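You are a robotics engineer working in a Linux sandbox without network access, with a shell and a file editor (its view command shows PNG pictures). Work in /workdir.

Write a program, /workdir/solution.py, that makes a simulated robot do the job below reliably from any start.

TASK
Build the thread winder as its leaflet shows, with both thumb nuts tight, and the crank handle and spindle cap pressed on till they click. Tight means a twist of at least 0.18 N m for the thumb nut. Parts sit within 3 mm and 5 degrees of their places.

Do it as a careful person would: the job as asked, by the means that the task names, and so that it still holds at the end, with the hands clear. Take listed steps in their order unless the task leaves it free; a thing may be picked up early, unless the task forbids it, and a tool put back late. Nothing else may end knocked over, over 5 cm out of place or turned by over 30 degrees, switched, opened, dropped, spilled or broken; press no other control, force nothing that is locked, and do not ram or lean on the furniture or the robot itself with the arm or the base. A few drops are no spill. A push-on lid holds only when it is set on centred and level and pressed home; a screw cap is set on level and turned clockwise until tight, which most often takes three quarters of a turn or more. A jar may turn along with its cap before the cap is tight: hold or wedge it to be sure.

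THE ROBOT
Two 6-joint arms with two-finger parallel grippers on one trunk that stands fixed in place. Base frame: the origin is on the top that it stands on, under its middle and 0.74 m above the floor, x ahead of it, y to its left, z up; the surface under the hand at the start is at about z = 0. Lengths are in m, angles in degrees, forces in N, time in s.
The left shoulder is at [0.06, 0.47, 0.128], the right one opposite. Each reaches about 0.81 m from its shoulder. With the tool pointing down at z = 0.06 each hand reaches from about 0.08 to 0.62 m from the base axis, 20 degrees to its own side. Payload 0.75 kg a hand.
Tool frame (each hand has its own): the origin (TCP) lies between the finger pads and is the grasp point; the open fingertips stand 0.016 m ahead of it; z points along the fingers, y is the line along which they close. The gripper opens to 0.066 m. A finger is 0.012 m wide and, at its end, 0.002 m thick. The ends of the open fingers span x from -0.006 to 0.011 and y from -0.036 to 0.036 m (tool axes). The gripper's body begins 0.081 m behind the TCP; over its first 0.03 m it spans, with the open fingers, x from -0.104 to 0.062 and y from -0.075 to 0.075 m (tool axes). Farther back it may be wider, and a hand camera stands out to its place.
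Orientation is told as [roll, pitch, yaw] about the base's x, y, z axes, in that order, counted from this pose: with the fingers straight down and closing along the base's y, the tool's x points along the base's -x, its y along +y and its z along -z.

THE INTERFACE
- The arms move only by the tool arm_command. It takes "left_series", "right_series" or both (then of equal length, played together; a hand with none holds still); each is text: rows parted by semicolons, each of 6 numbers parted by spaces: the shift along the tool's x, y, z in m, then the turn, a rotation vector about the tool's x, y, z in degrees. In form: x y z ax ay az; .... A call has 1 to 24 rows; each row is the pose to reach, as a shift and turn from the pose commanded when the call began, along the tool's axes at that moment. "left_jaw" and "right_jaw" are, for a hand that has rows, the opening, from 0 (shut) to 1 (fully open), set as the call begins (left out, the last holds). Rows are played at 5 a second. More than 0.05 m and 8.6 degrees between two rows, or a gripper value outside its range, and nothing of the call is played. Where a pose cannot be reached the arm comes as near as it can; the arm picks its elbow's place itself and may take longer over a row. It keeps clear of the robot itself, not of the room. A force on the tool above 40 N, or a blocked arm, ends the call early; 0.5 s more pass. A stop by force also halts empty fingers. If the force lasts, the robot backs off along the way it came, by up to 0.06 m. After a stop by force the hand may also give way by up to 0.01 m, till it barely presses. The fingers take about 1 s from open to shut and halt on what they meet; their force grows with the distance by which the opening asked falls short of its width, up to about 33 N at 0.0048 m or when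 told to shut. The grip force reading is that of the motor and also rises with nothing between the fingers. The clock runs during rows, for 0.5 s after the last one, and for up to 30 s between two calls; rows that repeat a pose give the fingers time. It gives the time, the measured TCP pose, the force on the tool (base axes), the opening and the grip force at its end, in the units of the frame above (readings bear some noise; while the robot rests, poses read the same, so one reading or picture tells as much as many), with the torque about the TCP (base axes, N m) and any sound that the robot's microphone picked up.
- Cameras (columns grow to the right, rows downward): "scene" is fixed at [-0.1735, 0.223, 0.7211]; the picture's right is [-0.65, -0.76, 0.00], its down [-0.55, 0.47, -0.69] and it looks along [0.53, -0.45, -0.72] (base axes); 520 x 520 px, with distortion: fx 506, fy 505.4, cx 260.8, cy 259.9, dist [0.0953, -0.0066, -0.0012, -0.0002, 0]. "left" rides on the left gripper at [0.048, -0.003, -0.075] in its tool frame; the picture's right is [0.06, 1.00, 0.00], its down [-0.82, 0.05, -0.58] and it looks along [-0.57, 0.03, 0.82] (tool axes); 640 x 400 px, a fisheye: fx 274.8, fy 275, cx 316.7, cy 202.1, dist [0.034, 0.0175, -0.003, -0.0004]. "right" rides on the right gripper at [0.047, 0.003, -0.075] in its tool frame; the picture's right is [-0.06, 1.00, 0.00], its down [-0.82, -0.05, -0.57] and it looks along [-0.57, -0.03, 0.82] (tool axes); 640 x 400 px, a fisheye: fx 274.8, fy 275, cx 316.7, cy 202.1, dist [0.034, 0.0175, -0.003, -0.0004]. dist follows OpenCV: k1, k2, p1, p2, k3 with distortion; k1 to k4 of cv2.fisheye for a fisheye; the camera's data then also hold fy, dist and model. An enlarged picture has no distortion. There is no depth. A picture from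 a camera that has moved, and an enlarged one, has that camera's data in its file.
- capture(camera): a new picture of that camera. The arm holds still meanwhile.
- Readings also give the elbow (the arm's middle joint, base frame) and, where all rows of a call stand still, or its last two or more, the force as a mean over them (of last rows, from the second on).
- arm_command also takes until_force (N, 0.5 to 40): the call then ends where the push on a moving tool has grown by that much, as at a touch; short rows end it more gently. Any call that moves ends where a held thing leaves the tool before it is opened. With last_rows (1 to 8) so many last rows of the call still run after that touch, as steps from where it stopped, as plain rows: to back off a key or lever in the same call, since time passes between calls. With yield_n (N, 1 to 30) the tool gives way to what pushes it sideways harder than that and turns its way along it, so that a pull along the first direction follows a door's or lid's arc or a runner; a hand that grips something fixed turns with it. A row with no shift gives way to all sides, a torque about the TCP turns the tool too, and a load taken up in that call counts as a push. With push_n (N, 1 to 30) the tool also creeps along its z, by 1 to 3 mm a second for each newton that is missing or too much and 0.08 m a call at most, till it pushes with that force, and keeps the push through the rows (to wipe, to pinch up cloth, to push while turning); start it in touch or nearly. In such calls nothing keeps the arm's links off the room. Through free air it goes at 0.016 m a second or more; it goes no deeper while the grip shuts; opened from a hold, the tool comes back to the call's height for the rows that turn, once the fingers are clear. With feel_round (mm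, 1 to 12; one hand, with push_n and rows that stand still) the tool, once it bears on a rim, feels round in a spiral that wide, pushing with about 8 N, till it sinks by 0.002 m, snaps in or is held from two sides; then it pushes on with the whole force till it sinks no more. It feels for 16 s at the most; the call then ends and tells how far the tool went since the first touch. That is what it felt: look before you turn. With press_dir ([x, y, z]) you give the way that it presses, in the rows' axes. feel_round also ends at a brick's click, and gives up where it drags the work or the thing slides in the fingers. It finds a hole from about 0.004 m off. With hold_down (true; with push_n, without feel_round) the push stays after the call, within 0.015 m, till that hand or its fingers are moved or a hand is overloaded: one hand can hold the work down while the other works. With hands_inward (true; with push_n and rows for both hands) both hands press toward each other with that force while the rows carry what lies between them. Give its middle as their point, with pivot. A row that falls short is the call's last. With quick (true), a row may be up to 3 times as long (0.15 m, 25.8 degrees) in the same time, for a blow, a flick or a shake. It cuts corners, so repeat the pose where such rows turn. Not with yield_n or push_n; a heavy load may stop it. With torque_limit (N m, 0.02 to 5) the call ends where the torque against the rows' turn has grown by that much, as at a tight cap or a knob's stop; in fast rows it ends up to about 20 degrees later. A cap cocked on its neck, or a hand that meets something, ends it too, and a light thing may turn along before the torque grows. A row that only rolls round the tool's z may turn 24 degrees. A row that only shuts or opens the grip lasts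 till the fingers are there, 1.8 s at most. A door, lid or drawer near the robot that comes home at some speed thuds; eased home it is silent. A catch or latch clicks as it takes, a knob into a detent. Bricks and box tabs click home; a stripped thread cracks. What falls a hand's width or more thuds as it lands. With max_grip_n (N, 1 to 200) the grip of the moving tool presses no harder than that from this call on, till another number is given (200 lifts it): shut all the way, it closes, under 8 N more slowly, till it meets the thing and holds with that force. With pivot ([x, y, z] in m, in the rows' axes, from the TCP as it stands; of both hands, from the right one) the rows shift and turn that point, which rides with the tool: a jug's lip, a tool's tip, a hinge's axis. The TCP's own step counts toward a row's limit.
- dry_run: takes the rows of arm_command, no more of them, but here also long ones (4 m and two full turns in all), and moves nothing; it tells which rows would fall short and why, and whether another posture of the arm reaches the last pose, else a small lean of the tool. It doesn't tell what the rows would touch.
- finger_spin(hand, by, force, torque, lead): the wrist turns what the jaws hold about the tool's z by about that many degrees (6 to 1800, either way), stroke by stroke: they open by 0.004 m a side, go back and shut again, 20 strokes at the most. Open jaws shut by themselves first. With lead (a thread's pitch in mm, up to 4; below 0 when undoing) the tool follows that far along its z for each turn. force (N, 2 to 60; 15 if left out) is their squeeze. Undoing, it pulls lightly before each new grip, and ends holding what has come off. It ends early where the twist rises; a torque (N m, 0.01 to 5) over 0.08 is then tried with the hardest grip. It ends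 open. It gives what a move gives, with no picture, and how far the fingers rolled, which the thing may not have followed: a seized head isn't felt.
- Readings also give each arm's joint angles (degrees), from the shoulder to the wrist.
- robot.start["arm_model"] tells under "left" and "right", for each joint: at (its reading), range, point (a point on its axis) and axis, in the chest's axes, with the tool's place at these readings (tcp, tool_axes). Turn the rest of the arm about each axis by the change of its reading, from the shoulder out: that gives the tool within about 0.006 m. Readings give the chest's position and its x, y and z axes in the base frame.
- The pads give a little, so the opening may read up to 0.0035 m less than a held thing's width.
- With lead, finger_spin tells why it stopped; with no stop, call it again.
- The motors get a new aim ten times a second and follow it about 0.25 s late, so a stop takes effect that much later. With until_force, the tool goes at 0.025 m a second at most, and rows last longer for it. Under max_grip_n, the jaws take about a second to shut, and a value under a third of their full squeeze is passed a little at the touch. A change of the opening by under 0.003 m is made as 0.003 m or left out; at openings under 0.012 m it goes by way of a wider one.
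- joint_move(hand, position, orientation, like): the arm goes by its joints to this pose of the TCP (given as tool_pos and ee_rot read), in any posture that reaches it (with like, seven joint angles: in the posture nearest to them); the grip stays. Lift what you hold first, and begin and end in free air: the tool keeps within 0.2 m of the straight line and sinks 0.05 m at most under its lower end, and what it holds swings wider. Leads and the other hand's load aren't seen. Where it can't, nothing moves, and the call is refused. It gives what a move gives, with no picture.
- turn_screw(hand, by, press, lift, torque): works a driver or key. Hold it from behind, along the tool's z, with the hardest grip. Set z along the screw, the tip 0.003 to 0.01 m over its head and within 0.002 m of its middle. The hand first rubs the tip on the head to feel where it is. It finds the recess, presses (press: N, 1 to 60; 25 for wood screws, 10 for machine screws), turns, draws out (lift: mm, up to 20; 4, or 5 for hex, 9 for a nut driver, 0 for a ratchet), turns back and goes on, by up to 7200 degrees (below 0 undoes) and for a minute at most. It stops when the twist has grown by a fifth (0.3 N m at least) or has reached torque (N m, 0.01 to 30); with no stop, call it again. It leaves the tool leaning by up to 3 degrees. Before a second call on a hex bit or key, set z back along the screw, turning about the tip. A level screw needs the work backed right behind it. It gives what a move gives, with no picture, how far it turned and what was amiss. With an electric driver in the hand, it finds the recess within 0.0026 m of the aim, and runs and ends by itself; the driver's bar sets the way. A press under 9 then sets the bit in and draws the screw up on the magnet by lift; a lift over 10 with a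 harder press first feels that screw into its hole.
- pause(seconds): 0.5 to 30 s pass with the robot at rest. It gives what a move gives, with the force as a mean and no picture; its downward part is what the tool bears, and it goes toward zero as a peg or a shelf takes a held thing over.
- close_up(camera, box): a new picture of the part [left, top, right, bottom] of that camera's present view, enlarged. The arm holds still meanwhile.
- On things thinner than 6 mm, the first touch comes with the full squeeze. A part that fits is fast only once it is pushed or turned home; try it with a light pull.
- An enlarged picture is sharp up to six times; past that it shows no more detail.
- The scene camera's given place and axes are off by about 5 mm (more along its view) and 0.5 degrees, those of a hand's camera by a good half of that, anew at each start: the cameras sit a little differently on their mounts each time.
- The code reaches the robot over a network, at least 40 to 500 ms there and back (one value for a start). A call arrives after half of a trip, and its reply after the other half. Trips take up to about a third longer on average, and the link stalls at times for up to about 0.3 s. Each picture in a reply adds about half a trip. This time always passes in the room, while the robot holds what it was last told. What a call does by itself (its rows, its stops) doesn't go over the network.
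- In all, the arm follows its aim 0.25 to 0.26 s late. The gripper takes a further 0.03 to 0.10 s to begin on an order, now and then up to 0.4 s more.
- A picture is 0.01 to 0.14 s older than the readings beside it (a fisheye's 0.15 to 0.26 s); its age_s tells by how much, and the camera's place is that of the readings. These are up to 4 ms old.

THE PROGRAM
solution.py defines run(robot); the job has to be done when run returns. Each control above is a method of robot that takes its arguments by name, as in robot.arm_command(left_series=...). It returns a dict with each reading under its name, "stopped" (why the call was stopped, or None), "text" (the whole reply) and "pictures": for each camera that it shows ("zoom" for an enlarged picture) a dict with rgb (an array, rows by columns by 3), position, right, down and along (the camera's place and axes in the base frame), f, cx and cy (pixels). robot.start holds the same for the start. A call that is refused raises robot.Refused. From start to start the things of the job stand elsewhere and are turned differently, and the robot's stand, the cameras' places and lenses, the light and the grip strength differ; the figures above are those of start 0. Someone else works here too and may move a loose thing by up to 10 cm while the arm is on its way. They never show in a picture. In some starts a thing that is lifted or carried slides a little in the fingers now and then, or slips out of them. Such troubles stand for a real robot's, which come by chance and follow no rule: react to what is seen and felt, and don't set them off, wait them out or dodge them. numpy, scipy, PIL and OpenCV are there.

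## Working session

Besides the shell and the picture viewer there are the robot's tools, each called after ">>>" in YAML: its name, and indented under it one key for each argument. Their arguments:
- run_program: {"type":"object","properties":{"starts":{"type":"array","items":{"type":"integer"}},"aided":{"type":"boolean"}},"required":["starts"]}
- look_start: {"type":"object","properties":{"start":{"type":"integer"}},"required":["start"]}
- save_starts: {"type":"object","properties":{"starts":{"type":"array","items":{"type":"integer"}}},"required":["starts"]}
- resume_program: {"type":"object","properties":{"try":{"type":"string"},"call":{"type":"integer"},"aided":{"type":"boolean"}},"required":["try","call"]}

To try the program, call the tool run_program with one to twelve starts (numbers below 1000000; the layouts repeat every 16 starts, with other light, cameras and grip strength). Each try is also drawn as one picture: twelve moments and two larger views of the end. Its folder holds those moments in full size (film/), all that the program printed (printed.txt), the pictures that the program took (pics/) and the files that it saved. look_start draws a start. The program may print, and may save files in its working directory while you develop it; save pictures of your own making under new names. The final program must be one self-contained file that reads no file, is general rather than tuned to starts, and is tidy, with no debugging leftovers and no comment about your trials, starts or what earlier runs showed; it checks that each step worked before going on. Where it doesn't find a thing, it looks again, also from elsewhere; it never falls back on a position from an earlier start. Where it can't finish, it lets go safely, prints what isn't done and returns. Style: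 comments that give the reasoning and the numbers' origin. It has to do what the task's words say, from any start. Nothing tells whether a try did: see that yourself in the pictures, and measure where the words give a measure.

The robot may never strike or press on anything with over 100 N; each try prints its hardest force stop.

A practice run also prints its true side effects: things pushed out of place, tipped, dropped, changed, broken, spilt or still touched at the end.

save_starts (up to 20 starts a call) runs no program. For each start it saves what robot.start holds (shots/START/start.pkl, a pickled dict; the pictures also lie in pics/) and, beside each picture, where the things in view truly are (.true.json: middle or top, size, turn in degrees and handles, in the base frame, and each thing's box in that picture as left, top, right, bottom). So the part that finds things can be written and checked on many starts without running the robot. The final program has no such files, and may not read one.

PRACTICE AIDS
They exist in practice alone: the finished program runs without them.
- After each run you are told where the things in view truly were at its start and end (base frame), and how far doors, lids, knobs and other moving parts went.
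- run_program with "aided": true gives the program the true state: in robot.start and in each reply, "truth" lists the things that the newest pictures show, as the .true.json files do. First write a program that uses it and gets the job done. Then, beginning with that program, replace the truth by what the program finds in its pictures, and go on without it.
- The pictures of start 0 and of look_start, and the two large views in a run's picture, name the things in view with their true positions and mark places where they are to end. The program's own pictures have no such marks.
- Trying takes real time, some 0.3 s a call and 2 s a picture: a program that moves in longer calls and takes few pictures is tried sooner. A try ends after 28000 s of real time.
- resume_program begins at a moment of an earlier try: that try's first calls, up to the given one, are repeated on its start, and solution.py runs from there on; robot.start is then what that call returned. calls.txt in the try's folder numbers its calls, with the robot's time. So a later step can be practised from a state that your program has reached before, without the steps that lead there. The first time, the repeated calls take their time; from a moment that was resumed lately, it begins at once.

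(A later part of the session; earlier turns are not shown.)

```bash
cd /workdir; cat src/d_finder.py src/e_arm.py src/f_hand.py
```

```text
# ---------------------------------------------------------------- finding things

CELL = 2.0  # of the top view in which colour patches are sought
TABLE = np.dstack(np.meshgrid(np.arange(-20, 640, CELL), np.arange(-720, 260, CELL), indexing="ij"))


def colours(view):
    """Masks by colour, from the logarithms of red and blue over green, counted from those of the table's wood.

    So counted, grey things have about (-0.15, 0.2), and yellow ones a sum under -0.3 even in full sun.
    """
    if "colours" not in view.cache:
        light = np.log(cv2.GaussianBlur(view.rgb.astype(np.float32), (0, 0), 0.7) + 8)
        tint = np.dstack([light[..., 0] - light[..., 1], light[..., 2] - light[..., 1], light.mean(2)])
        wood = tint[(abs(tint - (0.15, -0.25, 5)) < (0.14, 0.15, 1)).all(2)]
        red, blue, bright = np.moveaxis(tint - (np.median(wood, axis=0) if len(wood) else (0.11, -0.19, 5)), 2, 0)
        grey = (red - blue < -0.22) & (abs(red + blue - 0.05) < 0.15)
        view.cache["colours"] = {
            "blue": (red < -0.24) & (blue > 0.22), "red": (red > 0.3) & (blue > 0.05),
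            "green": (red < -0.35) & (blue < 0.05), "yellow": (red + blue < -0.2) & (red - blue > -0.1),
            "pale": grey & (bright > -0.15), "black": grey & (bright < -0.4)}
    return view.cache["colours"]


def top_view(views, colour, height):
    """The plane at that height from above: 1 where it has the colour, -1 where not, 0 where unseen."""
    plane, total, weights = np.dstack([TABLE, np.full(TABLE.shape[:2], height)]), 0, 1e-3
    for view in views:
        if "free" not in view.cache:
            coarse = np.dstack(np.meshgrid(*[np.arange(0, n, 4) + 1.5 for n in view.size])).reshape(-1, 2)
            far = apply(view.pose, 150 * unit(np.c_[(coarse - view.centre) / view.focal, np.ones(len(coarse))]))
            free = ~np.any([hidden(far, view.pose[:3, 3], solid, 1.0) for solid in view.fingers], axis=0)
            view.cache["free"] = cv2.resize(free.reshape(view.size[1] // 4, -1).astype(np.float32), tuple(view.size))
        pixels = view.project(plane)
        # A steep view counts more: less is hidden in it.
        weight = sample(view.cache["free"], pixels) * view.shows(pixels) * unit(view.pose[:3, 3] - plane)[..., 2] ** 6
        total = total + weight * sample((2 * colours(view)[colour] - 1).astype(np.float32), pixels)
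        weights = weights + weight
    return total / weights


def patches(kind, views, least=0.35):
    """Poses where the views show a patch like the kind's top face, with another colour round it; best first."""
    colour, height, length, width = kind.patch
    plane = top_view(views, colour, height + kind.lies)
    extent = int((np.hypot(length, width) + 10) / CELL)
    grid = CELL * np.dstack(np.meshgrid(*[np.arange(-extent, extent + 1)] * 2, indexing="ij"))
    yaws = np.arange(0, 2 * np.pi if width == 0 else np.pi, min(0.12, 7 / length)) if length else [0.0]
    if width == 0:  # the leaflet faces the robot, so its foot runs across
        yaws = np.pi / 2 + np.arange(-0.5, 0.5, 0.025)
    scores = []
    for yaw in yaws:
        along, aside = np.moveaxis(grid @ rot([0, 0, yaw])[:2, :2], 2, 0)
        out = np.maximum(abs(along) - length, abs(aside) - width) if length else np.hypot(along, aside) - width
        face, rim = out < -0.5, (out > 2) & (out < 8)
        if width == 0:
            face, rim = [(abs(along) < length) & (abs(aside - middle) < 5) for middle in (-5, 7)]
        scores.append(cv2.filter2D(plane, -1, (face / face.sum() - rim / rim.sum()) / 2, borderType=cv2.BORDER_CONSTANT))
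    turn, score = np.argmax(scores, axis=0), np.max(scores, axis=0)
    peaks = np.argwhere((score > least) & (score == cv2.dilate(score, np.ones((9, 9)))))
    found = [(score[i, j], flat(*TABLE[i, j], kind.lies, yaws[turn[i, j]] - (np.pi / 2 if width == 0 else 0)))
             for i, j in peaks]
    return sorted(found, key=lambda f: -f[0])


def identify(kind, pose, views, others=(), shift=2.5, tilt=0.3):
    """Fits the kind near a patch; the patch tells nothing of a turn, or only of half a turn."""
    long = kind.patch[2] > 0
    if long:
        turns, yaw = [0] if kind.name == "leaflet" else [0, np.pi], 3
    else:
        count = int(np.ceil(kind.period / (45 * DEG))) or 1
        turns, yaw = np.arange(count) * kind.period / count, kind.period / count / DEG / 2
    doubt = spread(2 * shift if long else shift, tilt, yaw, 0.6 * shift + 0.4 * kind.lies)
    fits = [locate(kind.shape, pose @ flat(yaw=turn), views, doubt, others, tries=1 + long) for turn in turns]
    return max(fits, key=lambda fit: fit.share)


def recognise(views, things):
    """The things, and with them what the views show of each kind that is still missing.

    A patch's score and the share of matching edges sum to 1.3 to 1.9 for a part, and seldom to
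    more than 1.2 for what only looks like it.
    """
    things = list(things)
    for kind in KINDS.values():
        wanted, found = kind.count - sum(thing.kind is kind for thing in things), []
        solids = [solid for thing in things for solid in thing.solids()]
        free = [(score, pose) for score, pose in (patches(kind, views) if wanted > 0 else ())
                if not any(hidden(pose[None, :3, 3] + UP, pose[:3, 3] + 300 * UP, solid, 0)[0] for solid in solids)]
        for score, pose in free[:wanted + 4]:
            fit = identify(kind, pose, views, solids)
            log("    candidate", kind.name, "%.2f %.2f n %d" % (score, fit.share, fit.count), fit.pose[:3, 3])  # dev
            fresh = all(norm((fit.pose - other)[:2, 3]) > kind.patch[3] for _, other in found)
            if fresh and fit.share > 0.47 and fit.count > 40 and score + fit.share > 1.2:
                found.append((score + fit.share, fit.pose))
            if sum(total > 1.5 for total, _ in found) >= wanted:
                break
        things += [Thing(kind, pose) for _, pose in sorted(found, key=lambda f: -f[0])[:wanted]]
    return things
# ---------------------------------------------------------------- the arm

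JOINTS = [0, 1, 3, 4, 5, 6]  # the third of the seven readings is no joint


class Kinematics:
    """The arm's joints as the start's model gives them."""

    def __init__(self, start, side):
        model, chest = start["arm_model"][side], 1000 * np.array(start["chest position"])
        self.zero = DEG * np.array(model["at"])[JOINTS]
        self.limits = DEG * np.array(model["range"])[JOINTS].T
        self.axes = unit(np.array(model["axis"])[JOINTS])
        self.points = 1000 * np.array(model["point"])[JOINTS] + chest
        self.tool = frame(nearest_rotation(np.transpose(model["tool_axes"])), 1000 * np.array(model["tcp"]) + chest)

    def forward(self, joints):
        """The tool's pose and its Jacobian."""
        turn, shift, axes, points = np.eye(3), np.zeros(3), [], []
        for axis, point, angle in zip(self.axes, self.points, joints - self.zero):
            axes.append(turn @ axis)
            points.append(turn @ point + shift)
            turn = turn @ rot(axis * angle)
            shift = points[-1] - turn @ point
        pose = frame(turn, shift) @ self.tool
        return pose, np.c_[np.cross(axes, pose[:3, 3] - points), axes].T

    def solve(self, goal, joints):
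        """The joint angles near the given ones that reach the goal, or None."""
        for _ in range(30):
            pose, jacobian = self.forward(joints)
            error = np.r_[goal[:3, 3] - pose[:3, 3], rotvec(goal[:3, :3] @ pose[:3, :3].T)]
            if norm(error[:3]) < 0.002 and norm(error[3:]) < 1e-5:
                return joints
            step = np.linalg.solve(jacobian, error)
            joints = joints + step / max(1, abs(step).max() / 0.4)
        return None


class Calibration:
    """Joint offsets and the camera's mount, fitted so that all views of the base agree.

    The readings are off by degrees, but nearly all of that is one fixed offset in each joint.
    """

    def __init__(self, kinematics, mount):
        self.kinematics, self.offsets = kinematics, np.zeros(6)
        self.mount = self.finger_mount = mount
        self.bases, self.sightings = [], []

    def add(self, joints, camera, fit):
        """Takes in the base as fitted from this camera pose."""
        seen = inv(fit.pose) @ camera
        # Neighbouring edge points err alike, hence the factor; 0.3 mm and 0.08 degrees is the arm's play.
        lever = carried(fit.pose, camera)
        doubt = 8 * lever @ np.linalg.inv(fit.information + np.diag(spread(30, 10, 10) ** -2)) @ lever.T
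        weight = np.linalg.inv(doubt + np.diag(spread(0.3, 0.08, 0.08) ** 2))
        self.sightings.append((joints, seen, weight, len(self.bases) - 1))
        for _ in range(4):
            self.improve()

    def improve(self):
        # Ties to what is known beforehand: small offsets, the mount as seen at the fingers, and
        # a base that lies flat on the table.
        doubts = np.concatenate([np.full(6, 3 * DEG), spread(0.5, 0.3, 0.3)] + [spread(1e3, 0.05, 1e3, 0.5)] * len(self.bases))
        known = [self.offsets, untwist(inv(self.finger_mount) @ self.mount)]
        known += [untwist(inv(flat(b[0, 3], b[1, 3], 0, yaw_of(b))) @ b) for b in self.bases]
        normal, pull = np.diag(doubts ** -2), -np.concatenate(known) / doubts ** 2
        for joints, seen, weight, index in self.sightings:
            tool, jacobian = self.kinematics.forward(joints + self.offsets)
            camera, base = tool @ self.mount, self.bases[index]
            error = untwist(inv(camera) @ base @ seen)
            effect = np.zeros((6, len(doubts)))
            effect[:, :6] = carried(frame(at=tool[:3, 3]), camera) @ jacobian
            effect[:, 6:12] = np.eye(6)
            effect[:, 12 + 6 * index:18 + 6 * index] = -carried(base, camera)
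            trust = weight / (1 + error @ weight @ error / 20)
            normal += effect.T @ trust @ effect
            pull += effect.T @ trust @ error
        step = np.linalg.solve(normal, pull).reshape(-1, 6)
        self.offsets = self.offsets + step[0]
        self.mount = self.mount @ twist(step[1])
        self.bases = [base @ twist(change) for base, change in zip(self.bases, step[2:])]


def carried(source, target):
    """Turns a small twist of one frame into that of another frame which is fixed to it."""
    between = inv(target) @ source
    matrix = np.kron(np.eye(2), between[:3, :3])
    matrix[:3, 3:] = np.cross(between[:3, 3], between[:3, :3].T).T
    return matrix


class Hand:
    """The right arm, steered joint by joint, and its camera.

    A joint rests anywhere within the slack of its friction around its aim plus a sag. So each move
    aims past the goal by that slack, and its last row goes back to the middle, where nothing creeps.
    Slack and sag begin at their usual values and are learnt from where the joints come to rest.
    """

    STIFFNESS = 1000 * np.array([70, 115, 130, 70, 22, 22])  # N mm a radian, from pressing on the table

    def __init__(self, robot):
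        self.robot, self.kinematics = robot, Kinematics(robot.start, "right")
        self.sag = DEG * np.array([0, 0.7, 0.5, 0, 0, 0])
        self.slack = DEG * np.array([0.3, 0.5, 0.4, 0.17, 0.15, 0.2])
        self.clicks = 0
        self.take(robot.start)
        self.aim, self.aim_known = self.read - self.sag, False
        self.lens = View(robot.start["pictures"]["right"])
        self.calibration = Calibration(self.kinematics, inv(self.kinematics.forward(self.read)[0]) @ self.lens.pose)

    def take(self, reply):
        """The tool's pose is read more finely than the joints are, so they are worked back from it."""
        axes = Rotation.from_euler("xyz", reply["right_ee_rot"], degrees=True).as_matrix() @ DOWN
        rough = DEG * np.array(reply["right_joint angles"])[JOINTS]
        fine = self.kinematics.solve(frame(axes, 1000 * np.array(reply["right_tool_pos"])), rough)
        self.read = rough if fine is None else fine
        self.reply, self.gap = reply, 1000 * reply["right_finger_gap"]
        self.twist = -axes[:, 2] @ reply["right_torque"]  # N m against a clockwise roll
        self.clicks += "snap" in str(reply.get("heard"))
        return reply

    @property
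    def joints(self):
        return self.read + self.calibration.offsets

    @property
    def pose(self):
        return self.kinematics.forward(self.joints)[0]

    def reach(self, goal, near=None):
        """Joint angles for the pose, or None; a nearly straight elbow would not follow well."""
        if near is None:
            dx, dy, _ = apply(goal, (0, 0, -200)) - self.kinematics.points[0]
            bearing = np.arctan2(dy, dx)
            near = np.array([bearing, 0.5, 1.1, 0, 1.6, wrap(bearing - yaw_of(goal @ frame(DOWN)))])
        joints = self.kinematics.solve(goal, near)
        if joints is None:
            return None
        low, high = self.kinematics.limits + DEG * np.array([[3, 3, 8, 3, 3, 3], [-3, -3, -3, -3, -8, -3]])
        read = joints - self.calibration.offsets
        return joints if (read > low).all() and (read < high).all() and joints[2] > low[2] else None

    def play(self, aims, pace=40, **options):
        """Plays joint aims as rows, with more rows between them where a step would be too long."""
        forward, rows, last = self.kinematics.forward, [], self.aim
        for aim in aims:
            speeds = np.array([forward(joints)[1] @ (aim - last) for joints in np.linspace(last, aim, 5)])
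            count = int(np.linalg.norm(speeds.reshape(-1, 2, 3) / [[pace], [7.4 * DEG]], axis=2).max()) + 1
            rows += list(np.linspace(last, aim, count + 1)[1:])
            last = aim
        for part in np.array_split(rows, (len(rows) + 23) // 24):
            back = inv(forward(self.aim)[0])
            steps = [untwist(back @ forward(aim)[0]) / np.repeat([1000, DEG], 3) for aim in part]
            self.take(self.robot.arm_command(right_series="; ".join(" ".join(f"{v:.6f}" for v in s) for s in steps), **options))
            self.aim = part[-1]
            log("      play", len(part), "t", self.reply["time_s"], "F", self.reply["right_contact_force"], "gap %.1f" % self.gap, "off", (self.read - self.aim - self.sag) / DEG, self.reply["stopped"] or "", *extra(self.reply))  # dev
            if self.reply["stopped"] or "out of reach" in self.reply["text"]:
                self.aim, self.aim_known = self.read - self.sag, False
                return False
        return True

    def swing(self, pose):
        """Goes by the joints to a pose as it is read; the aim is then known for certain."""
        angles = Rotation.from_matrix(pose[:3, :3] @ DOWN).as_euler("xyz", degrees=True)
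        self.take(self.robot.joint_move(hand="right", position=list(pose[:3, 3] / 1000), orientation=list(angles)))
        aim = self.kinematics.solve(pose, self.read)
        self.aim, self.aim_known = self.read - self.sag if aim is None else aim, True
        self.rest()

    def follow(self, path, learn=True, **options):
        """Moves through the joint angles of the path."""
        aims, last = [], self.joints
        for joints in path:
            way = np.sign(joints - last) * (abs(joints - last) > 0.06 * DEG)
            middle = joints - self.calibration.offsets - self.sag
            aims.append(middle + way * self.slack)
            last = joints
        done = self.play(aims + [aims[-1], middle], **options)
        miss = path[-1] - self.joints
        if done and learn and abs(miss).max() < 2 * DEG:
            self.sag -= 0.3 * miss * abs(way)
            self.slack = np.clip(self.slack + 0.05 * way * miss, 0.05 * DEG, 0.9 * DEG)
        return done

    def through(self, poses, **options):
        path = [self.joints]
        for pose in poses:
            path.append(self.kinematics.solve(pose, path[-1]))
            if path[-1] is None:
                raise Trouble("a pose on the way is out of reach")
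        return self.follow(path[1:], **options)

    def line(self, goal, step=12, **options):
        """Moves the tool straight to the pose."""
        start = self.pose
        change = untwist(inv(start) @ goal)
        shares = np.linspace(0, 1, int(max(norm(change[:3]) / step, norm(change[3:]) / (7 * DEG))) + 2)[1:]
        return self.through([start @ twist(share * change) for share in shares], **options)

    def error(self, goal, points):
        """How far the worst of these points of the tool is from its place; height counts a third."""
        return np.linalg.norm((apply(self.pose, points) - apply(goal, points)) * (1, 1, 1 / 3), axis=1).max()

    def settle(self, goal, points, within, tries=5, learn=True):
        self.line(goal, learn=learn)
        trace = [self.error(goal, points)]  # dev
        for _ in range(tries):
            if self.error(goal, points) < within:
                break
            self.line(goal)
            trace.append(self.error(goal, points))  # dev
        log("    settle", np.array(trace), "sag", self.sag / DEG, "slack", self.slack / DEG)  # dev
        return self.error(goal, points)

    def press(self, goal, force):
        """Aims at the pose with a downward force on top; aiming deeper instead would push sideways too."""
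        joints = self.kinematics.solve(goal, self.joints)
        aim = joints - self.calibration.offsets - self.sag - force * self.kinematics.forward(joints)[1][2] / self.STIFFNESS
        return self.play([aim, aim], pace=3)

    def jaws(self, gap, **options):
        self.play([self.aim], right_jaw=min(gap / 66, 1), **options)
        return self.gap

    def roll(self, poses, gap):
        """Sets the fingers and gives them 0.6 s, then rolls through the poses; the wrist stays wound up."""
        path = [self.joints]
        for pose in poses:
            path.append(self.kinematics.solve(pose, path[-1]))
        way = np.sign(path[-1][5] - path[0][5]) * np.eye(6)[5]
        aims = [joints - self.calibration.offsets - self.sag + way * self.slack for joints in path[1:]]
        if gap is None:
            return self.play(aims)
        return self.play([self.aim] * 3 + aims, right_jaw=gap / 66)

    def rest(self):
        self.take(self.robot.pause(seconds=0.5))

    def box(self, points, least=50):
        """A square part of the camera's picture that holds the points."""
        self.lens.pose = self.pose @ self.calibration.mount
        pixels = self.lens.project(np.asarray(points))
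        half = np.clip(np.ptp(pixels, axis=0).max() / 2 + 8, least, 180)
        middle = np.clip((pixels.min(0) + pixels.max(0)) / 2, np.array([60, 0]) + half, np.array([580, 400]) - half)
        return [int(v) for v in np.r_[middle - half, middle + half]]

    def look(self, *boxes):
        """Enlarged pictures (the whole one for None); taken again if a joint slipped meanwhile."""
        for _ in range(3):
            before = self.pose
            views = [View(self.robot.close_up(camera="right", box=box)["pictures"]["zoom"] if box else
                          self.robot.capture(camera="right")["pictures"]["right"]) for box in boxes]
            self.rest()
            if self.error(before, [(0, 0, 60)]) < 0.5:
                break
            log("    look again", self.error(before, [(0, 0, 60)]))  # dev
        for view in views:
            view.pose = self.pose @ self.calibration.mount
            view.fingers = [moved(solid, self.pose) for solid in finger_shape(self.gap).solids]
        return views
```

```bash
cd /workdir; cat src/g_plan.py src/h_build.py src/i_run.py
```

```text
# ---------------------------------------------------------------- planning

PAD = 4.5  # the middle of the pads lies this far off the tool's axis, toward the camera
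BODY = [corners((-104, 62), (-75, 75), (-81, -111)),  # as the robot's data give it
        corners((30, 68), (-22, 22), (-62, -100)),  # the camera
        corners((-55, 55), (-55, 55), (-111, -245))]  # the wrist


class Room:
    """Tells how far the gripper, and what it holds, stay from the things, the table and the robot itself.

    The robot's own limits are from dry runs: the first joint stops at 76.7 degrees and the elbow at
    161, a slim outline of the gripper is kept out of an eight-sided block about the arm's foot, and
    the camera's mast stands at the origin.
    """

    MAST = np.array([(0, 0, z, 50) for z in range(0, 400, 15)])

    def __init__(self, hand, things, gap, load=()):
        self.hand, self.bulk = hand, np.concatenate([thing.bulk() for thing in things] + [self.MAST])
        solids = finger_shape(gap).solids + [hull(box) for box in BODY] + list(load)
        self.planes, self.starts = np.concatenate(solids), np.cumsum([0] + [len(solid) for solid in solids[:-1]])
        self.outline = corners((-25, 31), (-68, 68), [-83]) + corners((-102, -60, 50), (-21, 21), [-81])
        for back in range(0, 91, 15):
            side = gap / 2 - 1 + 0.3 * back
            self.outline += corners((2.8 - 0.36 * back, 2.8 + 0.28 * back), (-side, side), [16 - back])

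    def own(self, joints):
        """The robot goes by the aim, not by where the arm truly is."""
        kinematics, aim = self.hand.kinematics, joints - self.hand.calibration.offsets - self.hand.sag
        x, y, z = abs(apply(kinematics.forward(aim)[0], self.outline) - kinematics.points[0] * (1, 1, 0)).T
        foot = np.max([x - 114, y - 103, (x + y) / np.sqrt(2) - 120, z - 92.4], axis=0).min()
        return min(foot, 400 * (76.3 * DEG - aim[0]), 200 * (160.5 * DEG - aim[2]))

    def at(self, joints, floor=-np.inf):
        """What lies wholly under the floor does not count."""
        tool = self.hand.kinematics.forward(joints)[0]
        near = (self.bulk[:, 2] > floor) & (np.hypot(*(self.bulk[:, :2] - tool[:2, 3]).T) < 260)
        points = apply(inv(tool), self.bulk[near, :3])
        distances = np.maximum.reduceat(points @ self.planes[:, :3].T + self.planes[:, 3], self.starts, axis=1)
        things = (distances.min(1) - self.bulk[near, 3]).min(initial=99)
        return min(things, apply(tool, np.concatenate(BODY))[:, 2].min(), self.own(joints))

    def ease(self, floor, tool, *aways):
        """The room on the straight ways between the poses, up to the 14 mm that are plenty."""
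        joints = self.hand.reach(tool)
        ends = [None if joints is None else self.hand.reach(away, joints) for away in aways]
        if any(end is None for end in ends):
            return -99
        steps = [joints] + [step for end in ends for step in np.linspace(end, joints, 3, False)]
        # A wrist near the end of its roll and a nearly straight elbow leave little for corrections.
        strain = 0.3 * abs(joints[5]) + 0.1 * max(0, abs(joints[5]) / DEG - 150) + 0.1 * max(0, 35 - joints[2] / DEG)
        return min(14, *[self.at(step, floor) for step in steps]) - strain


def posed(x, y, z, pitch=0, yaw=0):
    """A pose of the tool, with the angles in degrees."""
    return frame(rot([0, 0, yaw * DEG]) @ rot([0, pitch * DEG, 0]) @ DOWN, (x, y, z))


def lifted(pose, by):
    return flat(z=by) @ pose


def backed(tool, by):
    return tool @ flat(z=-by)


class Grasp:
    """The tool's pose on a part; a positive pitch leans the body toward the camera's side."""

    def __init__(self, kind, grip, yaw, pitch):
        axes = rot([0, 0, yaw]) @ rot([0, -pitch, 0]) @ DOWN
        depth = np.clip((kind.height - grip.tips) / 2, 3, 8)
        tool = frame(axes, (grip.x, 0, 0) - axes @ (PAD, 0, 16 - depth))
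        self.tool = lifted(tool, grip.tips - apply(tool, [(0, 0, 16), (11, 0, 16)])[:, 2].min())
        self.grip, self.hover = grip, max(45, kind.height - grip.tips + 15)

    def ease(self, room, part, rise):
        """The room for coming at the part in that pose along the tool, and for lifting it."""
        tool = part @ self.tool
        return room.ease(part[2, 3] + self.grip.tips - 1, tool, backed(tool, self.hover), *[lifted(tool, rise)][:rise > 0])


def raised(hand, joints, level):
    """The same pose at that height, drawn in toward the shoulder as far as the reach asks."""
    pose = hand.kinematics.forward(joints)[0]
    inward = np.r_[unit((hand.kinematics.points[0] - pose[:3, 3])[:2]), 0]
    for shift in range(0, 240, 12):
        found = hand.reach(frame(at=shift * inward + UP * max(level - pose[2, 3], 0)) @ pose, joints)
        if found is not None:
            return found
    return joints


def between(a, b, step=2.5 * DEG):
    """Joint angles from a to b; the wrist's joints swing things less than the arm's do."""
    return np.linspace(a, b, int(abs((b - a) * (1, 1, 1, 0.4, 0.4, 0.4)).max() / step) + 2)[1:]


def route(hand, room, goal, least=0):
    """Up, across and down to the goal's joint angles, no higher than it takes to pass with room to spare."""
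    start, ways = hand.joints, []
    low = min(hand.kinematics.forward(joints)[0][2, 3] for joints in (start, goal))
    ends = room.at(start), room.at(goal)
    for rise in [r for r in (0, 20, 45, 75, 110, 150) if r >= least]:
        way = [start, raised(hand, start, low + rise), raised(hand, goal, low + rise), goal]
        steps = np.concatenate([between(a, b) for a, b in zip(way[:-1], way[1:])])
        places = np.array([hand.kinematics.forward(joints)[0][:3, 3] for joints in (start, *steps, goal)])
        # 18 mm are wanted on the way, and less only close to an end that has less itself.
        wanted = np.min([0.8 * end + 0.15 * np.linalg.norm(places[1:-1] - place, axis=1)
                         for end, place in zip(ends, places[[0, -1]])], axis=0)
        ways.append((min(np.array([room.at(joints) for joints in steps]) - np.minimum(wanted, 18)), way))
        if ways[-1][0] >= 0:
            break
    spare, way = max(ways, key=lambda w: w[0])
    log("    route rise", rise, "spare %.1f" % spare, "ends", np.array(ends))  # dev
    return way[1:]


# ---------------------------------------------------------------- the job

class Place:
    """Where a part goes: on which host, where its underside ends and first meets the pin, and at what turn."""

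    def __init__(self, name, host, xy, seat, entry, yaw=None, snug=None):
        self.kind, self.host, self.xy, self.seat, self.entry = KINDS[name], host, xy, seat, entry
        self.snug = snug or entry
        self.yaw = None if yaw is None else yaw * DEG
        self.thing = self.end = None  # the part, once it sits here, and its turn


def on_pin(name, seat, yaw=None, pin=None):
    x, y, _, tip = PINS[pin or name]
    return Place(name, "base", (x, y), seat, tip, yaw)


def leaflet_steps():
    """The gears' turns put a tooth of the white gear into a gap on either side."""
    return [on_pin("red gear", 17.8, 7.5), on_pin("green gear", 17.8, 15), on_pin("white gear", 17.8, 0),
            on_pin("sleeve", 16, pin="stud A"), on_pin("sleeve", 16, pin="stud B"),
            Place("bridge", "base", (-39.55, 0.35), 33.1, 116.8, 0, snug=58.8),
            on_pin("thumb nut", 40.6, pin="stud A"), on_pin("thumb nut", 40.6, pin="stud B"),
            Place("core", "green gear", (0, 0), 26, 99), Place("crank", "red gear", (0, 0), 41, 52, 0),
            Place("cap", "green gear", (0, 0), 88, 99),
            on_pin("tension disc", 16), on_pin("tension disc", 25), on_pin("thread guide", 16, 0), on_pin("spool", 16)]


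NUDGES = [(0, 0, 0), (0, 0, 0), (1, 0, 1), (-1, 0, -1), (0, 1, 1), (0, -1, -1)]
THREAD = 5.6  # a nut slides down to this height over its seat; the pitch is 1 mm
FINGERS, WIDE = [190, 90, 450, 350], [140, 0, 500, 360]  # parts of the picture: the fingers, and all that is sharp
# From this height the open fingers leave a strip of table free that is 210 wide; the strips cover the arm's reach.
LOOKOUTS = [(270, -220, 270, 15), (330, -220, 250, -10), (270, -35, 235, 10), (270, -420, 270, 15), (280, -560, 270, 10)]
# Turned and shifted, so that the fingers and the tall parts hide other places.
MORE_LOOKOUTS = [(280, -520, 260, 10, -50), (300, -360, 260, 10, 50), (300, -140, 260, 10, -50), (250, -60, 250, 0, 50)]


class Builder:
    def __init__(self, robot):
        self.hand, self.things = Hand(robot), []
        self.held = None  # the thing in the fingers; with it go its grasp, its pose in the tool and its home
        self.grasp = self.hold = self.home = None

    def named(self, name):
        return [thing for thing in self.things if thing.kind.name == name]

    @property
    def base(self):
        return self.named("base")[0]

    def others(self, thing=None):
        return [other for other in self.things if other is not thing and other is not self.held]

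    def seat(self, place, yaw):
        """The part's pose in its place; the yaw counts from the base's x."""
        host = self.named(place.host)[0].pose
        return host @ flat(*place.xy, place.seat, yaw - yaw_of(inv(self.base.pose) @ host))

    # ---- looking

    def screens(self, thing, views):
        """The solids that may stand between the camera and the thing."""
        points = thing.bulk()[::3, :3]
        return [solid for other in self.things if other is not thing for solid in other.solids()
                if any(hidden(points, view.pose[:3, 3], solid, 6).any() for view in views)]

    def fit(self, thing, views, doubt, least=0.45):
        """The thing's pose; if it is not about where it should be, it is sought four times as far."""
        screens = self.screens(thing, views)
        for wider in (1, 4):
            fit = locate(thing.kind.shape, thing.pose, views, doubt * wider, screens, tries=1 + wider)
            log("    fit", thing.kind.name, wider, "share %.2f n %d" % (fit.share, fit.count), "moved", vec(inv(thing.pose) @ fit.pose), "sd", np.sqrt(np.diag(np.linalg.inv(fit.information / 8 + np.diag(doubt ** -2)))) / np.repeat([1, DEG], 3))  # dev
            snap(thing.kind.name, views, [(thing.kind.shape, fit.pose, screens)])  # dev
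            if fit.share > least:
                return fit.pose
        raise Trouble(f"the {thing.kind.name} is not where it should be")

    def shift_base(self, pose):
        change = pose @ inv(self.base.pose)
        for thing in self.things:
            if thing.fitted:
                thing.pose = change @ thing.pose

    def find_base(self, views, shift, tilt):
        kind = KINDS["base"]
        fits = [identify(kind, pose, views, (), shift, tilt) for _, pose in patches(kind, views, 0.25)[:2]]
        log("  base", np.array([f.share for f in fits]))  # dev
        return max(fits, key=lambda fit: fit.share, default=Fit(None))

    def calibrate(self):
        """Finds the base, and calibrates the arm on views of it from all sides."""
        hand, calibration = self.hand, self.hand.calibration
        for lookout in LOOKOUTS + MORE_LOOKOUTS:
            hand.swing(posed(*lookout))
            if lookout is LOOKOUTS[0]:
                view = hand.look(FINGERS)[0]
                view.pose, view.fingers = calibration.mount, []
                fit = locate(finger_shape(hand.gap), np.eye(4), [view], spread(2.5, 1, 1), tries=3)
                log("  fingers", fit.share, vec(fit.pose))  # dev
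                calibration.mount = calibration.finger_mount = inv(fit.pose) @ calibration.mount
            views = hand.look(None)
            fit = self.find_base(views, 8, 3)
            if fit.share > 0.55:
                break
        else:
            raise Trouble("the base is nowhere to be seen")
        calibration.bases.append(fit.pose)
        calibration.add(hand.read, views[0].pose, fit)
        x, y = calibration.bases[-1][:2, 3]
        for lookout in ((x - 20, y, 150), (x, y + 50, 150, 0, -90), (x, y - 50, 150, 0, 90), (x, y + 60, 150, 20, -60),
                        (x + 20, y - 200, 270, 15)):
            hand.swing(posed(*lookout))
            views = hand.look(None)
            fit = locate(KINDS["base"].shape, calibration.bases[-1], views, spread(6, 2, 2), tries=4)
            log("  calib share %.2f" % fit.share, vec(inv(calibration.bases[-1]) @ fit.pose))  # dev
            if fit.share > 0.5:
                calibration.add(hand.read, views[0].pose, fit)
        self.things = [Thing(KINDS["base"], calibration.bases[-1], True)]
        log("  offsets", calibration.offsets / DEG, "mount", vec(inv(calibration.finger_mount) @ calibration.mount))  # dev

    def survey(self, thorough=False):
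        """Finds the base and all loose things anew; what is missing is sought from further lookouts."""
        hand, views = self.hand, []
        for lookouts in [LOOKOUTS + MORE_LOOKOUTS] if thorough else [LOOKOUTS, MORE_LOOKOUTS]:
            for pose in [posed(*lookout) for lookout in lookouts]:
                if hand.reach(pose) is not None:
                    self.travel(pose, 66, 150 * (hand.pose[2, 3] < 200))
                    views += hand.look(WIDE)
            try:
                self.shift_base(self.fit(self.base, views, spread(2, 0.1, 1, 1)))
            except Trouble:
                fit = self.find_base(views, 2.5, 0.3)
                if fit.share > 0.35:
                    self.shift_base(fit.pose)
            self.things = recognise(views, [thing for thing in self.things if thing.fitted or not thing.kind.count])
            missing = [kind.name for kind in KINDS.values() if len(self.named(kind.name)) < kind.count]
            log("  survey: missing", missing, [(t.kind.name, *t.pose[:2, 3].round().tolist()) for t in self.things if not t.fitted])  # dev
            if not missing:
                break

    # ---- moving

    def load(self):
        return [moved(solid, self.hold) for solid in self.held.kind.shape.solids] if self.held else []

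    def check_hold(self):
        if self.held and self.hand.gap < self.grasp.grip.width - 5:
            lost, self.held = self.held, None
            self.things.remove(lost)
            raise Trouble(f"the {lost.kind.name} slipped out of the fingers")

    def travel(self, goal, gap=None, rise=0):
        """Takes the tool to the pose, over whatever is in the way."""
        hand = self.hand
        joints = hand.reach(goal)
        if joints is None:
            raise Trouble("a pose is out of reach")
        if not hand.aim_known:
            hand.swing(hand.kinematics.forward(hand.read - hand.sag)[0])
        way = route(hand, Room(hand, self.others(), max(hand.gap, gap or 0), self.load()), joints, rise)
        # The arm trails its aim; a corner that is given twice is not cut.
        arrived = hand.follow([way[0], way[0], way[1], way[1], way[2]], **({"right_jaw": gap / 66} if gap else {}))
        self.check_hold()
        if not arrived:
            raise Trouble("the arm was stopped on its way")
< truncated lines 286-311 >
...                           note = (rank, pitch, turn / DEG, end / DEG, first, known[key])  # dev
        if best[1] is None:
            raise Trouble(f"the {kind.name} is out of reach")
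        log("  choose", kind.name, "score %.1f" % best[0], "grip,pitch,turn,end,src,dst", np.array(note), "at", thing.pose[:3, 3])  # dev
        self.note = note  # dev
        return best[1:]

    def approach(self, thing, place):
        """Hovers over the part and measures it; if it lies otherwise than was thought, the grasp is chosen anew."""
        hand, kind = self.hand, thing.kind
        for _ in range(3):
            grasp, end = self.choose(thing, place)
            planned = thing.pose @ grasp.tool
            self.travel(backed(planned, grasp.hover), grasp.grip.opening)
            views = hand.look(hand.box(thing.bulk()[:, :3], 70))
            before = thing.pose
            if 0 < kind.period < 2 * np.pi:  # from afar, teeth and the guide's eye may have been misread
                thing.pose = identify(kind, thing.pose, views, self.screens(thing, views), 3, 0.5).pose
            pose = self.fit(thing, views, spread(3, 0.5, 3 * bool(kind.period), 2), 0.5)
            turn = yaw_of(inv(before) @ pose)
            thing.pose = pose @ flat(yaw=(wrap(turn, kind.period) if kind.period else 0) - turn)
            change = untwist(inv(planned) @ thing.pose @ grasp.tool)
            if norm(change[:3]) < 7 and norm(change[3:]) < 8 * DEG:
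                break
        return grasp, end

    def pick(self, thing, place):
        hand, kind = self.hand, thing.kind
        grasp, end = self.approach(thing, place)
        goal = thing.pose @ grasp.tool
        hand.line(backed(goal, grasp.hover))
        if hand.settle(goal, [(0, 0, 10)], 0.9) > 2.5:
            raise Trouble(f"the fingers do not get at the {kind.name}")
        hand.jaws(0)
        log("  gripped", hand.gap, hand.reply["right_grasp_force"])  # dev
        if abs(hand.gap - grasp.grip.width + 1.2) > 3:  # the pads give by 1.2
            raise Trouble(f"the fingers missed the {kind.name}")
        self.held, self.grasp, self.hold, self.home = thing, grasp, inv(hand.pose) @ thing.pose, thing.pose
        self.hold[1, 3] -= apply(self.hold, (grasp.grip.x, 0, 0))[1]  # the fingers have centred it
        if kind.name == "bridge" and thing.pose[2, 3] > 5 and not self.named("rest"):
            self.things.append(Thing(KINDS["rest"], thing.pose))
        away = hand.reach(lifted(hand.pose, 20), hand.joints)
        hand.line(backed(hand.pose, 25) if away is None else lifted(hand.pose, 20))
        self.check_hold()
        return end

    # ---- setting it in its place

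    def vantage(self, above, host, entry):
        """A free pose near the one above the place, from which the host's edges fix its entry best."""
        hand, room = self.hand, Room(self.hand, self.others(), self.hand.gap, self.load())
        start, choices = hand.reach(above), [(9.0, above)]
        if start is None:
            raise Trouble("the place is out of reach")
        axes = rot([0, 0, yaw_of(above @ frame(DOWN))])
        own = finger_shape(hand.gap).solids + self.load()
        around = [solid for thing in self.others(host) if thing.fitted for solid in thing.solids()]
        lever, least = carried(host.pose, entry), min(10, room.at(start) - 1)
        note = None  # dev
        for shift in corners((0, 14, 28, 45), (0, -25, 25), (0, 22, 50)):
            pose = frame(at=axes @ shift) @ above
            joints = hand.reach(pose, start)
            if joints is None or min(room.at(step) for step in np.linspace(joints, start, 3, False)) < least:
                continue
            hand.lens.pose = pose @ hand.calibration.mount
            points, _, normals = outline(hand.lens, host.kind.shape, host.pose, [moved(solid, pose) for solid in own] + around)
            moves = sensitivity(hand.lens, host.pose, points, normals)
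            doubt = lever @ np.linalg.inv(moves.T @ moves / 12 + np.diag(spread(2, 0.5, 1, 1.5) ** -2)) @ lever.T
            # The readings drift by about 0.4 mm over 100 mm of the way back.
            choices.append((np.sqrt(doubt[0, 0] + doubt[1, 1]) + 0.004 * norm(shift), pose))
            if choices[-1][0] == min(c[0] for c in choices): note = shift  # dev
        log("    vantage", len(choices), "cost %.2f" % min(c[0] for c in choices), note)  # dev
        return min(choices, key=lambda choice: choice[0])[1]

    def measure_hold(self, views):
        hand, thing = self.hand, self.held
        thing.pose = hand.pose @ self.hold
        thing.pose = self.fit(thing, views, spread(1, 1.5, 3 * bool(thing.kind.period), 0.8), 0.4)
        self.hold = inv(hand.pose) @ thing.pose

    def sight(self, place, end):
        """Measures the part in the fingers and its place, from a little beside that."""
        hand, thing, host = self.hand, self.held, self.named(place.host)[0]
        entry = lifted(self.seat(place, end), place.entry - place.seat)
        self.travel(self.vantage(lifted(entry, 14) @ inv(self.hold), host, entry))
        thing.pose = hand.pose @ self.hold
        views = hand.look(None, hand.box(np.r_[thing.bulk()[:, :3], [entry[:3, 3]]]))
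        self.check_hold()
        self.measure_hold(views[1:])
        self.shift_base(self.fit(self.base, views, spread(2, 0.3, 0.7, 1.5)))
        if host is not self.base:
            host.pose = self.fit(host, views, spread(0.3, 0.7, 2, 0.2), 0.3)

    def insert(self, place, end):
        """Lowers the part in short steps; where it is held up, it is lifted a little and tried a bit aside.

        Every move lands about 0.6 mm off and the pins' chamfers catch 1.5 mm, so now and then one misses.
        """
        hand, name = self.hand, place.kind.name
        seat, until = self.seat(place, end), THREAD * (name == "thumb nut") - 2
        points = apply(self.hold, [(-100, 0, 0), (100, 0, 0)] if name == "bridge" else [(0, 0, 0)])
        turn = {"bridge": 0.4, "white gear": 3}.get(name, 0) * DEG
        top = height = place.snug - place.seat
        hand.line(lifted(seat, place.entry - place.seat + 12) @ inv(self.hold))
        for x, y, yaw in NUDGES:
            def goal(level):
                return seat @ flat(x, y, level, yaw * turn) @ inv(self.hold)

            free, height = height >= top - 1, height + 3
            hand.settle(goal(height), points, 0.55, 5 if free else 0, free)
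            while True:
                height = max(height - 4.5, until)
                hand.line(goal(height), learn=False)
                self.check_hold()
                now = (inv(seat) @ hand.pose @ self.hold)[:3, 3]
                log("    down %.1f" % height, vec(inv(seat) @ hand.pose @ self.hold))  # dev
                aside = now[2] > top - 1 and np.hypot(*(now[:2] - (x, y))) > 2.2
                if now[2] > until + 4.5 and (now[2] > height + 3.8 or aside):
                    break
                if height == until:
                    return True
            height = now[2]
        hand.line(goal(place.entry - place.seat + 12))
        return False

    def release(self):
        hand, thing = self.hand, self.held
        thing.pose, self.held = hand.pose @ self.hold, None
        hand.jaws(self.grasp.grip.width + 10)
        hand.line(backed(hand.pose, self.grasp.hover))

    def height_in_place(self, thing, place, end):
        """Looks at the part from where the hand is; tells how far above its seat it is."""
        views = self.hand.look(None, self.hand.box(thing.bulk()[:, :3], 70))
        self.shift_base(self.fit(self.base, views, spread(2, 0.3, 0.7, 1.5)))
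        thing.pose = self.seat(place, end)
        yaw = 10 if thing.kind.name == "thumb nut" else 3 * bool(thing.kind.period)
        thing.pose = self.fit(thing, views[1:], spread(0.5, 1, yaw, 3), 0.4)
        return (inv(self.seat(place, end)) @ thing.pose)[2, 3]

    def set(self, place):
        """Fetches a part and lets it down into its place."""
        loose = [thing for thing in self.named(place.kind.name) if not thing.fitted]
        if not loose:
            raise Trouble(f"no {place.kind.name} is to be seen")
        thing = min(loose, key=lambda other: other.pose[0, 3])
        end = self.pick(thing, place)
        for _ in range(3):
            self.sight(place, end)
            if self.insert(place, end):
                break
        else:
            raise Trouble(f"the {place.kind.name} does not go on")
        self.release()
        place.thing, place.end, thing.fitted = thing, end, True
        log("  placed", thing.kind.name, "height %.1f" % self.height_in_place(thing, place, end))  # dev

    # ---- fastening

    def stroke(self, nut):
        """The tool's poses on the nut, in clockwise steps of 6 degrees, through the longest free stroke."""
        hand, grip = self.hand, nut.kind.grips[0]
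        room, rolls = Room(hand, self.others(nut), grip.width + 8), []
        for yaw in np.arange(0, 360, 6) * DEG:
            tool = flat(*nut.pose[:3, 3] - 0.5 * UP) @ Grasp(nut.kind, grip, yaw, 0).tool
            joints = hand.reach(tool)
            if joints is not None and room.at(joints, nut.pose[2, 3] + 4) > 3:
                rolls.append((joints[5], tool))
        rolls.sort(key=lambda roll: roll[0])
        runs = np.split(np.arange(len(rolls)), np.flatnonzero(np.diff([roll for roll, _ in rolls]) > 9 * DEG) + 1)
        run = max(runs, key=len)
        log("  stroke runs", [(round(rolls[r[0]][0] / DEG), round(rolls[r[-1]][0] / DEG)) for r in runs if len(r)])  # dev
        if len(run) < 4:
            raise Trouble("there is no room to turn a thumb nut")
        return [rolls[i][1] for i in run[max(len(run) - 20, 0) // 2:][:20]]

    def tighten(self, place):
        """Turns the nut stroke by stroke, at the end in single steps, until its twist has risen enough.

        Seated, it stiffens by 0.066 N m a step. When the last five readings lie 0.15 over the wrist's
        friction on average, the last one is near 0.28 N m; the fingers would slip from 0.38 on.
        """
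        hand, nut, wide = self.hand, place.thing, place.kind.grips[0].width + 8
        height = min((inv(self.seat(place, 0)) @ nut.pose)[2, 3], THREAD + 0.5)
        nut.pose = self.seat(place, 0)
        stroke, twists, turned = self.stroke(nut), [], 0
        self.travel(lifted(stroke[0], 30), wide)
        hand.settle(lifted(stroke[0], THREAD), [(0, 0, 10)], 0.8)
        while turned < 8 * 360:
            level = max(THREAD - turned / 360, 0)
            poses = [lifted(tool, level - 0.3) for tool in stroke[1:]]
            steps = [poses] if turned + 6 * len(poses) < 5.3 * 360 else [[pose] for pose in poses]
            for step in steps:
                if not hand.roll(step, 0 if step is steps[0] else None) or abs(hand.gap - wide + 9) > 3:
                    raise Trouble("the fingers lost a thumb nut")
                turned += 6 * len(step)
                twists.append(hand.twist)
                log("    twist %d %.2f gap %.1f" % (turned, hand.twist, hand.gap), vec(inv(step[-1]) @ hand.pose))  # dev
                if len(twists) > 9 and np.mean(twists[-5:]) > np.median(twists) + 0.15:
                    hand.jaws(wide)
                    hand.line(lifted(hand.pose, 45))
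                    log("  tight", "height %.1f" % self.height_in_place(nut, place, 0))  # dev
                    return
            hand.roll([lifted(tool, level) for tool in stroke[-2::-1]], wide)
            if hand.error(lifted(stroke[0], level), [(0, 0, 10)]) > 1.5:
                hand.settle(lifted(stroke[0], level), [(0, 0, 10)], 1, 2)
        raise Trouble("a thumb nut does not get tight")

    def press_home(self, place):
        """Presses on the part's top with the shut fingertips, harder and harder, until it clicks."""
        hand, thing, room = self.hand, place.thing, Room(self.hand, self.others(), 0)
        top = flat(*apply(self.seat(place, place.end), (0, 0, 15.2)))
        tools = [top @ posed(0, 0, 0, 0, yaw) @ flat(-5.5, 0, -16) for yaw in range(0, 360, 15)]
        tool = max(tools, key=lambda tool: room.ease(top[2, 3] + 2, tool, lifted(tool, 20)))
        self.travel(lifted(tool, 15), 0.01)
        hand.settle(lifted(tool, 3), [(5.5, 0, 16)], 0.8)
        clicks = hand.clicks
        for force in (0, 6, 10, 14, 18, 22):
            going = hand.press(tool, force)
            log("    press", force, vec(inv(tool) @ hand.pose), hand.reply["right_contact_force"], extra(hand.reply))  # dev
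            if hand.clicks > clicks or not going:
                break
        hand.press(tool, 0)
        hand.line(lifted(tool, 45), right_jaw=0.6)
        log("  pressed", "height %.1f" % self.height_in_place(thing, place, place.end))  # dev
        if hand.clicks == clicks:
            raise Trouble(f"the {place.kind.name} does not click")

    # ---- the whole job

    def put_back(self):
        """Sets what the fingers hold down where it came from."""
        goal = self.home @ inv(self.hold)
        self.travel(lifted(goal, 20))
        self.hand.settle(lifted(goal, 5), [(0, 0, 10)], 1.5, 2)
        self.hand.line(lifted(goal, -0.5), learn=False)
        self.release()

    def recover(self):
        """Gets the hand empty and clear, and takes stock."""
        hand = self.hand
        if self.held:
            self.put_back()
        elif hand.pose[2, 3] < 150:
            hand.jaws(min(hand.gap + 10, 66))
            hand.line(backed(hand.pose, 45))
        self.survey(True)

    def mount(self, place):
        for attempt in range(4):
            try:
                if attempt:
                    self.recover()
                if not place.thing:
                    clicks = self.hand.clicks
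                    self.set(place)
                if place.kind.name == "thumb nut":
                    self.tighten(place)
                if place.kind.name in ("crank", "cap") and self.hand.clicks == clicks:
                    self.press_home(place)
                return
            except Trouble as trouble:
                print(f"{place.kind.name}: {trouble}")
                log("  TROUBLE", place.kind.name, trouble, "call", self.hand.robot.n)  # dev
        raise Trouble(f"the {place.kind.name} could not be mounted")


def run(robot):
    builder, places, done = Builder(robot), leaflet_steps(), 0
    try:
        robot.joint_move(hand="left", position=[0.2, 0.4, 0.28], orientation=[0, 0, 0])
        builder.calibrate()
        builder.survey()
        for place in places:
            builder.mount(place)
            done += 1
    except (Trouble, robot.Refused) as trouble:
        print(f"Stopped: {trouble}. Not done: {', '.join(place.kind.name for place in places[done:])}.")
    try:
        if builder.held:
            builder.put_back()
        builder.travel(posed(*LOOKOUTS[0]), 66, 150)
    except (Trouble, robot.Refused) as trouble:
        print(f"The hand may not be clear: {trouble}.")
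```

```bash
cd /workdir; grep -n "def choose" -A 30 src/h_build.py; ls runs | tail -5
```

```text
169:    def choose(self, thing, place):
170-        """The grasp, and the part's turn in its place, that leave the most room at both ends."""
171-        kind, others = thing.kind, self.others(thing)
172-        best = (-50, None, None)
173-        for rank, grip in enumerate(kind.grips):
174-            taking, leaving = Room(self.hand, others, grip.opening), Room(self.hand, others, grip.width + 8)
175-            turns = np.arange(0, 2 * np.pi, grip.across)
176-            ends = turns if place.yaw is None else place.yaw + np.arange(0, 2 * np.pi, kind.period)
177-            for pitch in (0, 8, -8, 15, -15, 22, -22, 30, -30, 38, -38, 45):
178-                cost, known = 0.25 * abs(pitch) + 3 * rank, {}
179-                if best[0] > 13 - cost:
180-                    break
181-                for turn in turns:
182-                    grasp = Grasp(kind, grip, turn, pitch * DEG)
183-                    first = grasp.ease(taking, thing.pose, 0)
184-                    for end in ends if first - cost > best[0] - 1 else ():
185-                        key = round(wrap(turn + end) / (5 * DEG))
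186-                        if key not in known:
187-                            known[key] = grasp.ease(leaving, self.seat(place, end), place.entry - place.seat + 14)
188-                        score = min(first, known[key]) + 0.05 * (first + known[key] - 28) - cost
189-                        if score > best[0]:
190-                            best = (score, grasp, end)
191-                            note = (rank, pitch, turn / DEG, end / DEG, first, known[key])  # dev
192-        if best[1] is None:
193-            raise Trouble(f"the {kind.name} is out of reach")
194-        log("  choose", kind.name, "score %.1f" % best[0], "grip,pitch,turn,end,src,dst", np.array(note), "at", thing.pose[:3, 3])  # dev
195-        self.note = note  # dev
196-        return best[1:]
197-
198-    def approach(self, thing, place):
199-        """Hovers over the part and measures it; if it lies otherwise than was thought, the grasp is chosen anew."""
038_start63
039_start64
039_start65
040_start64
040_start65
```

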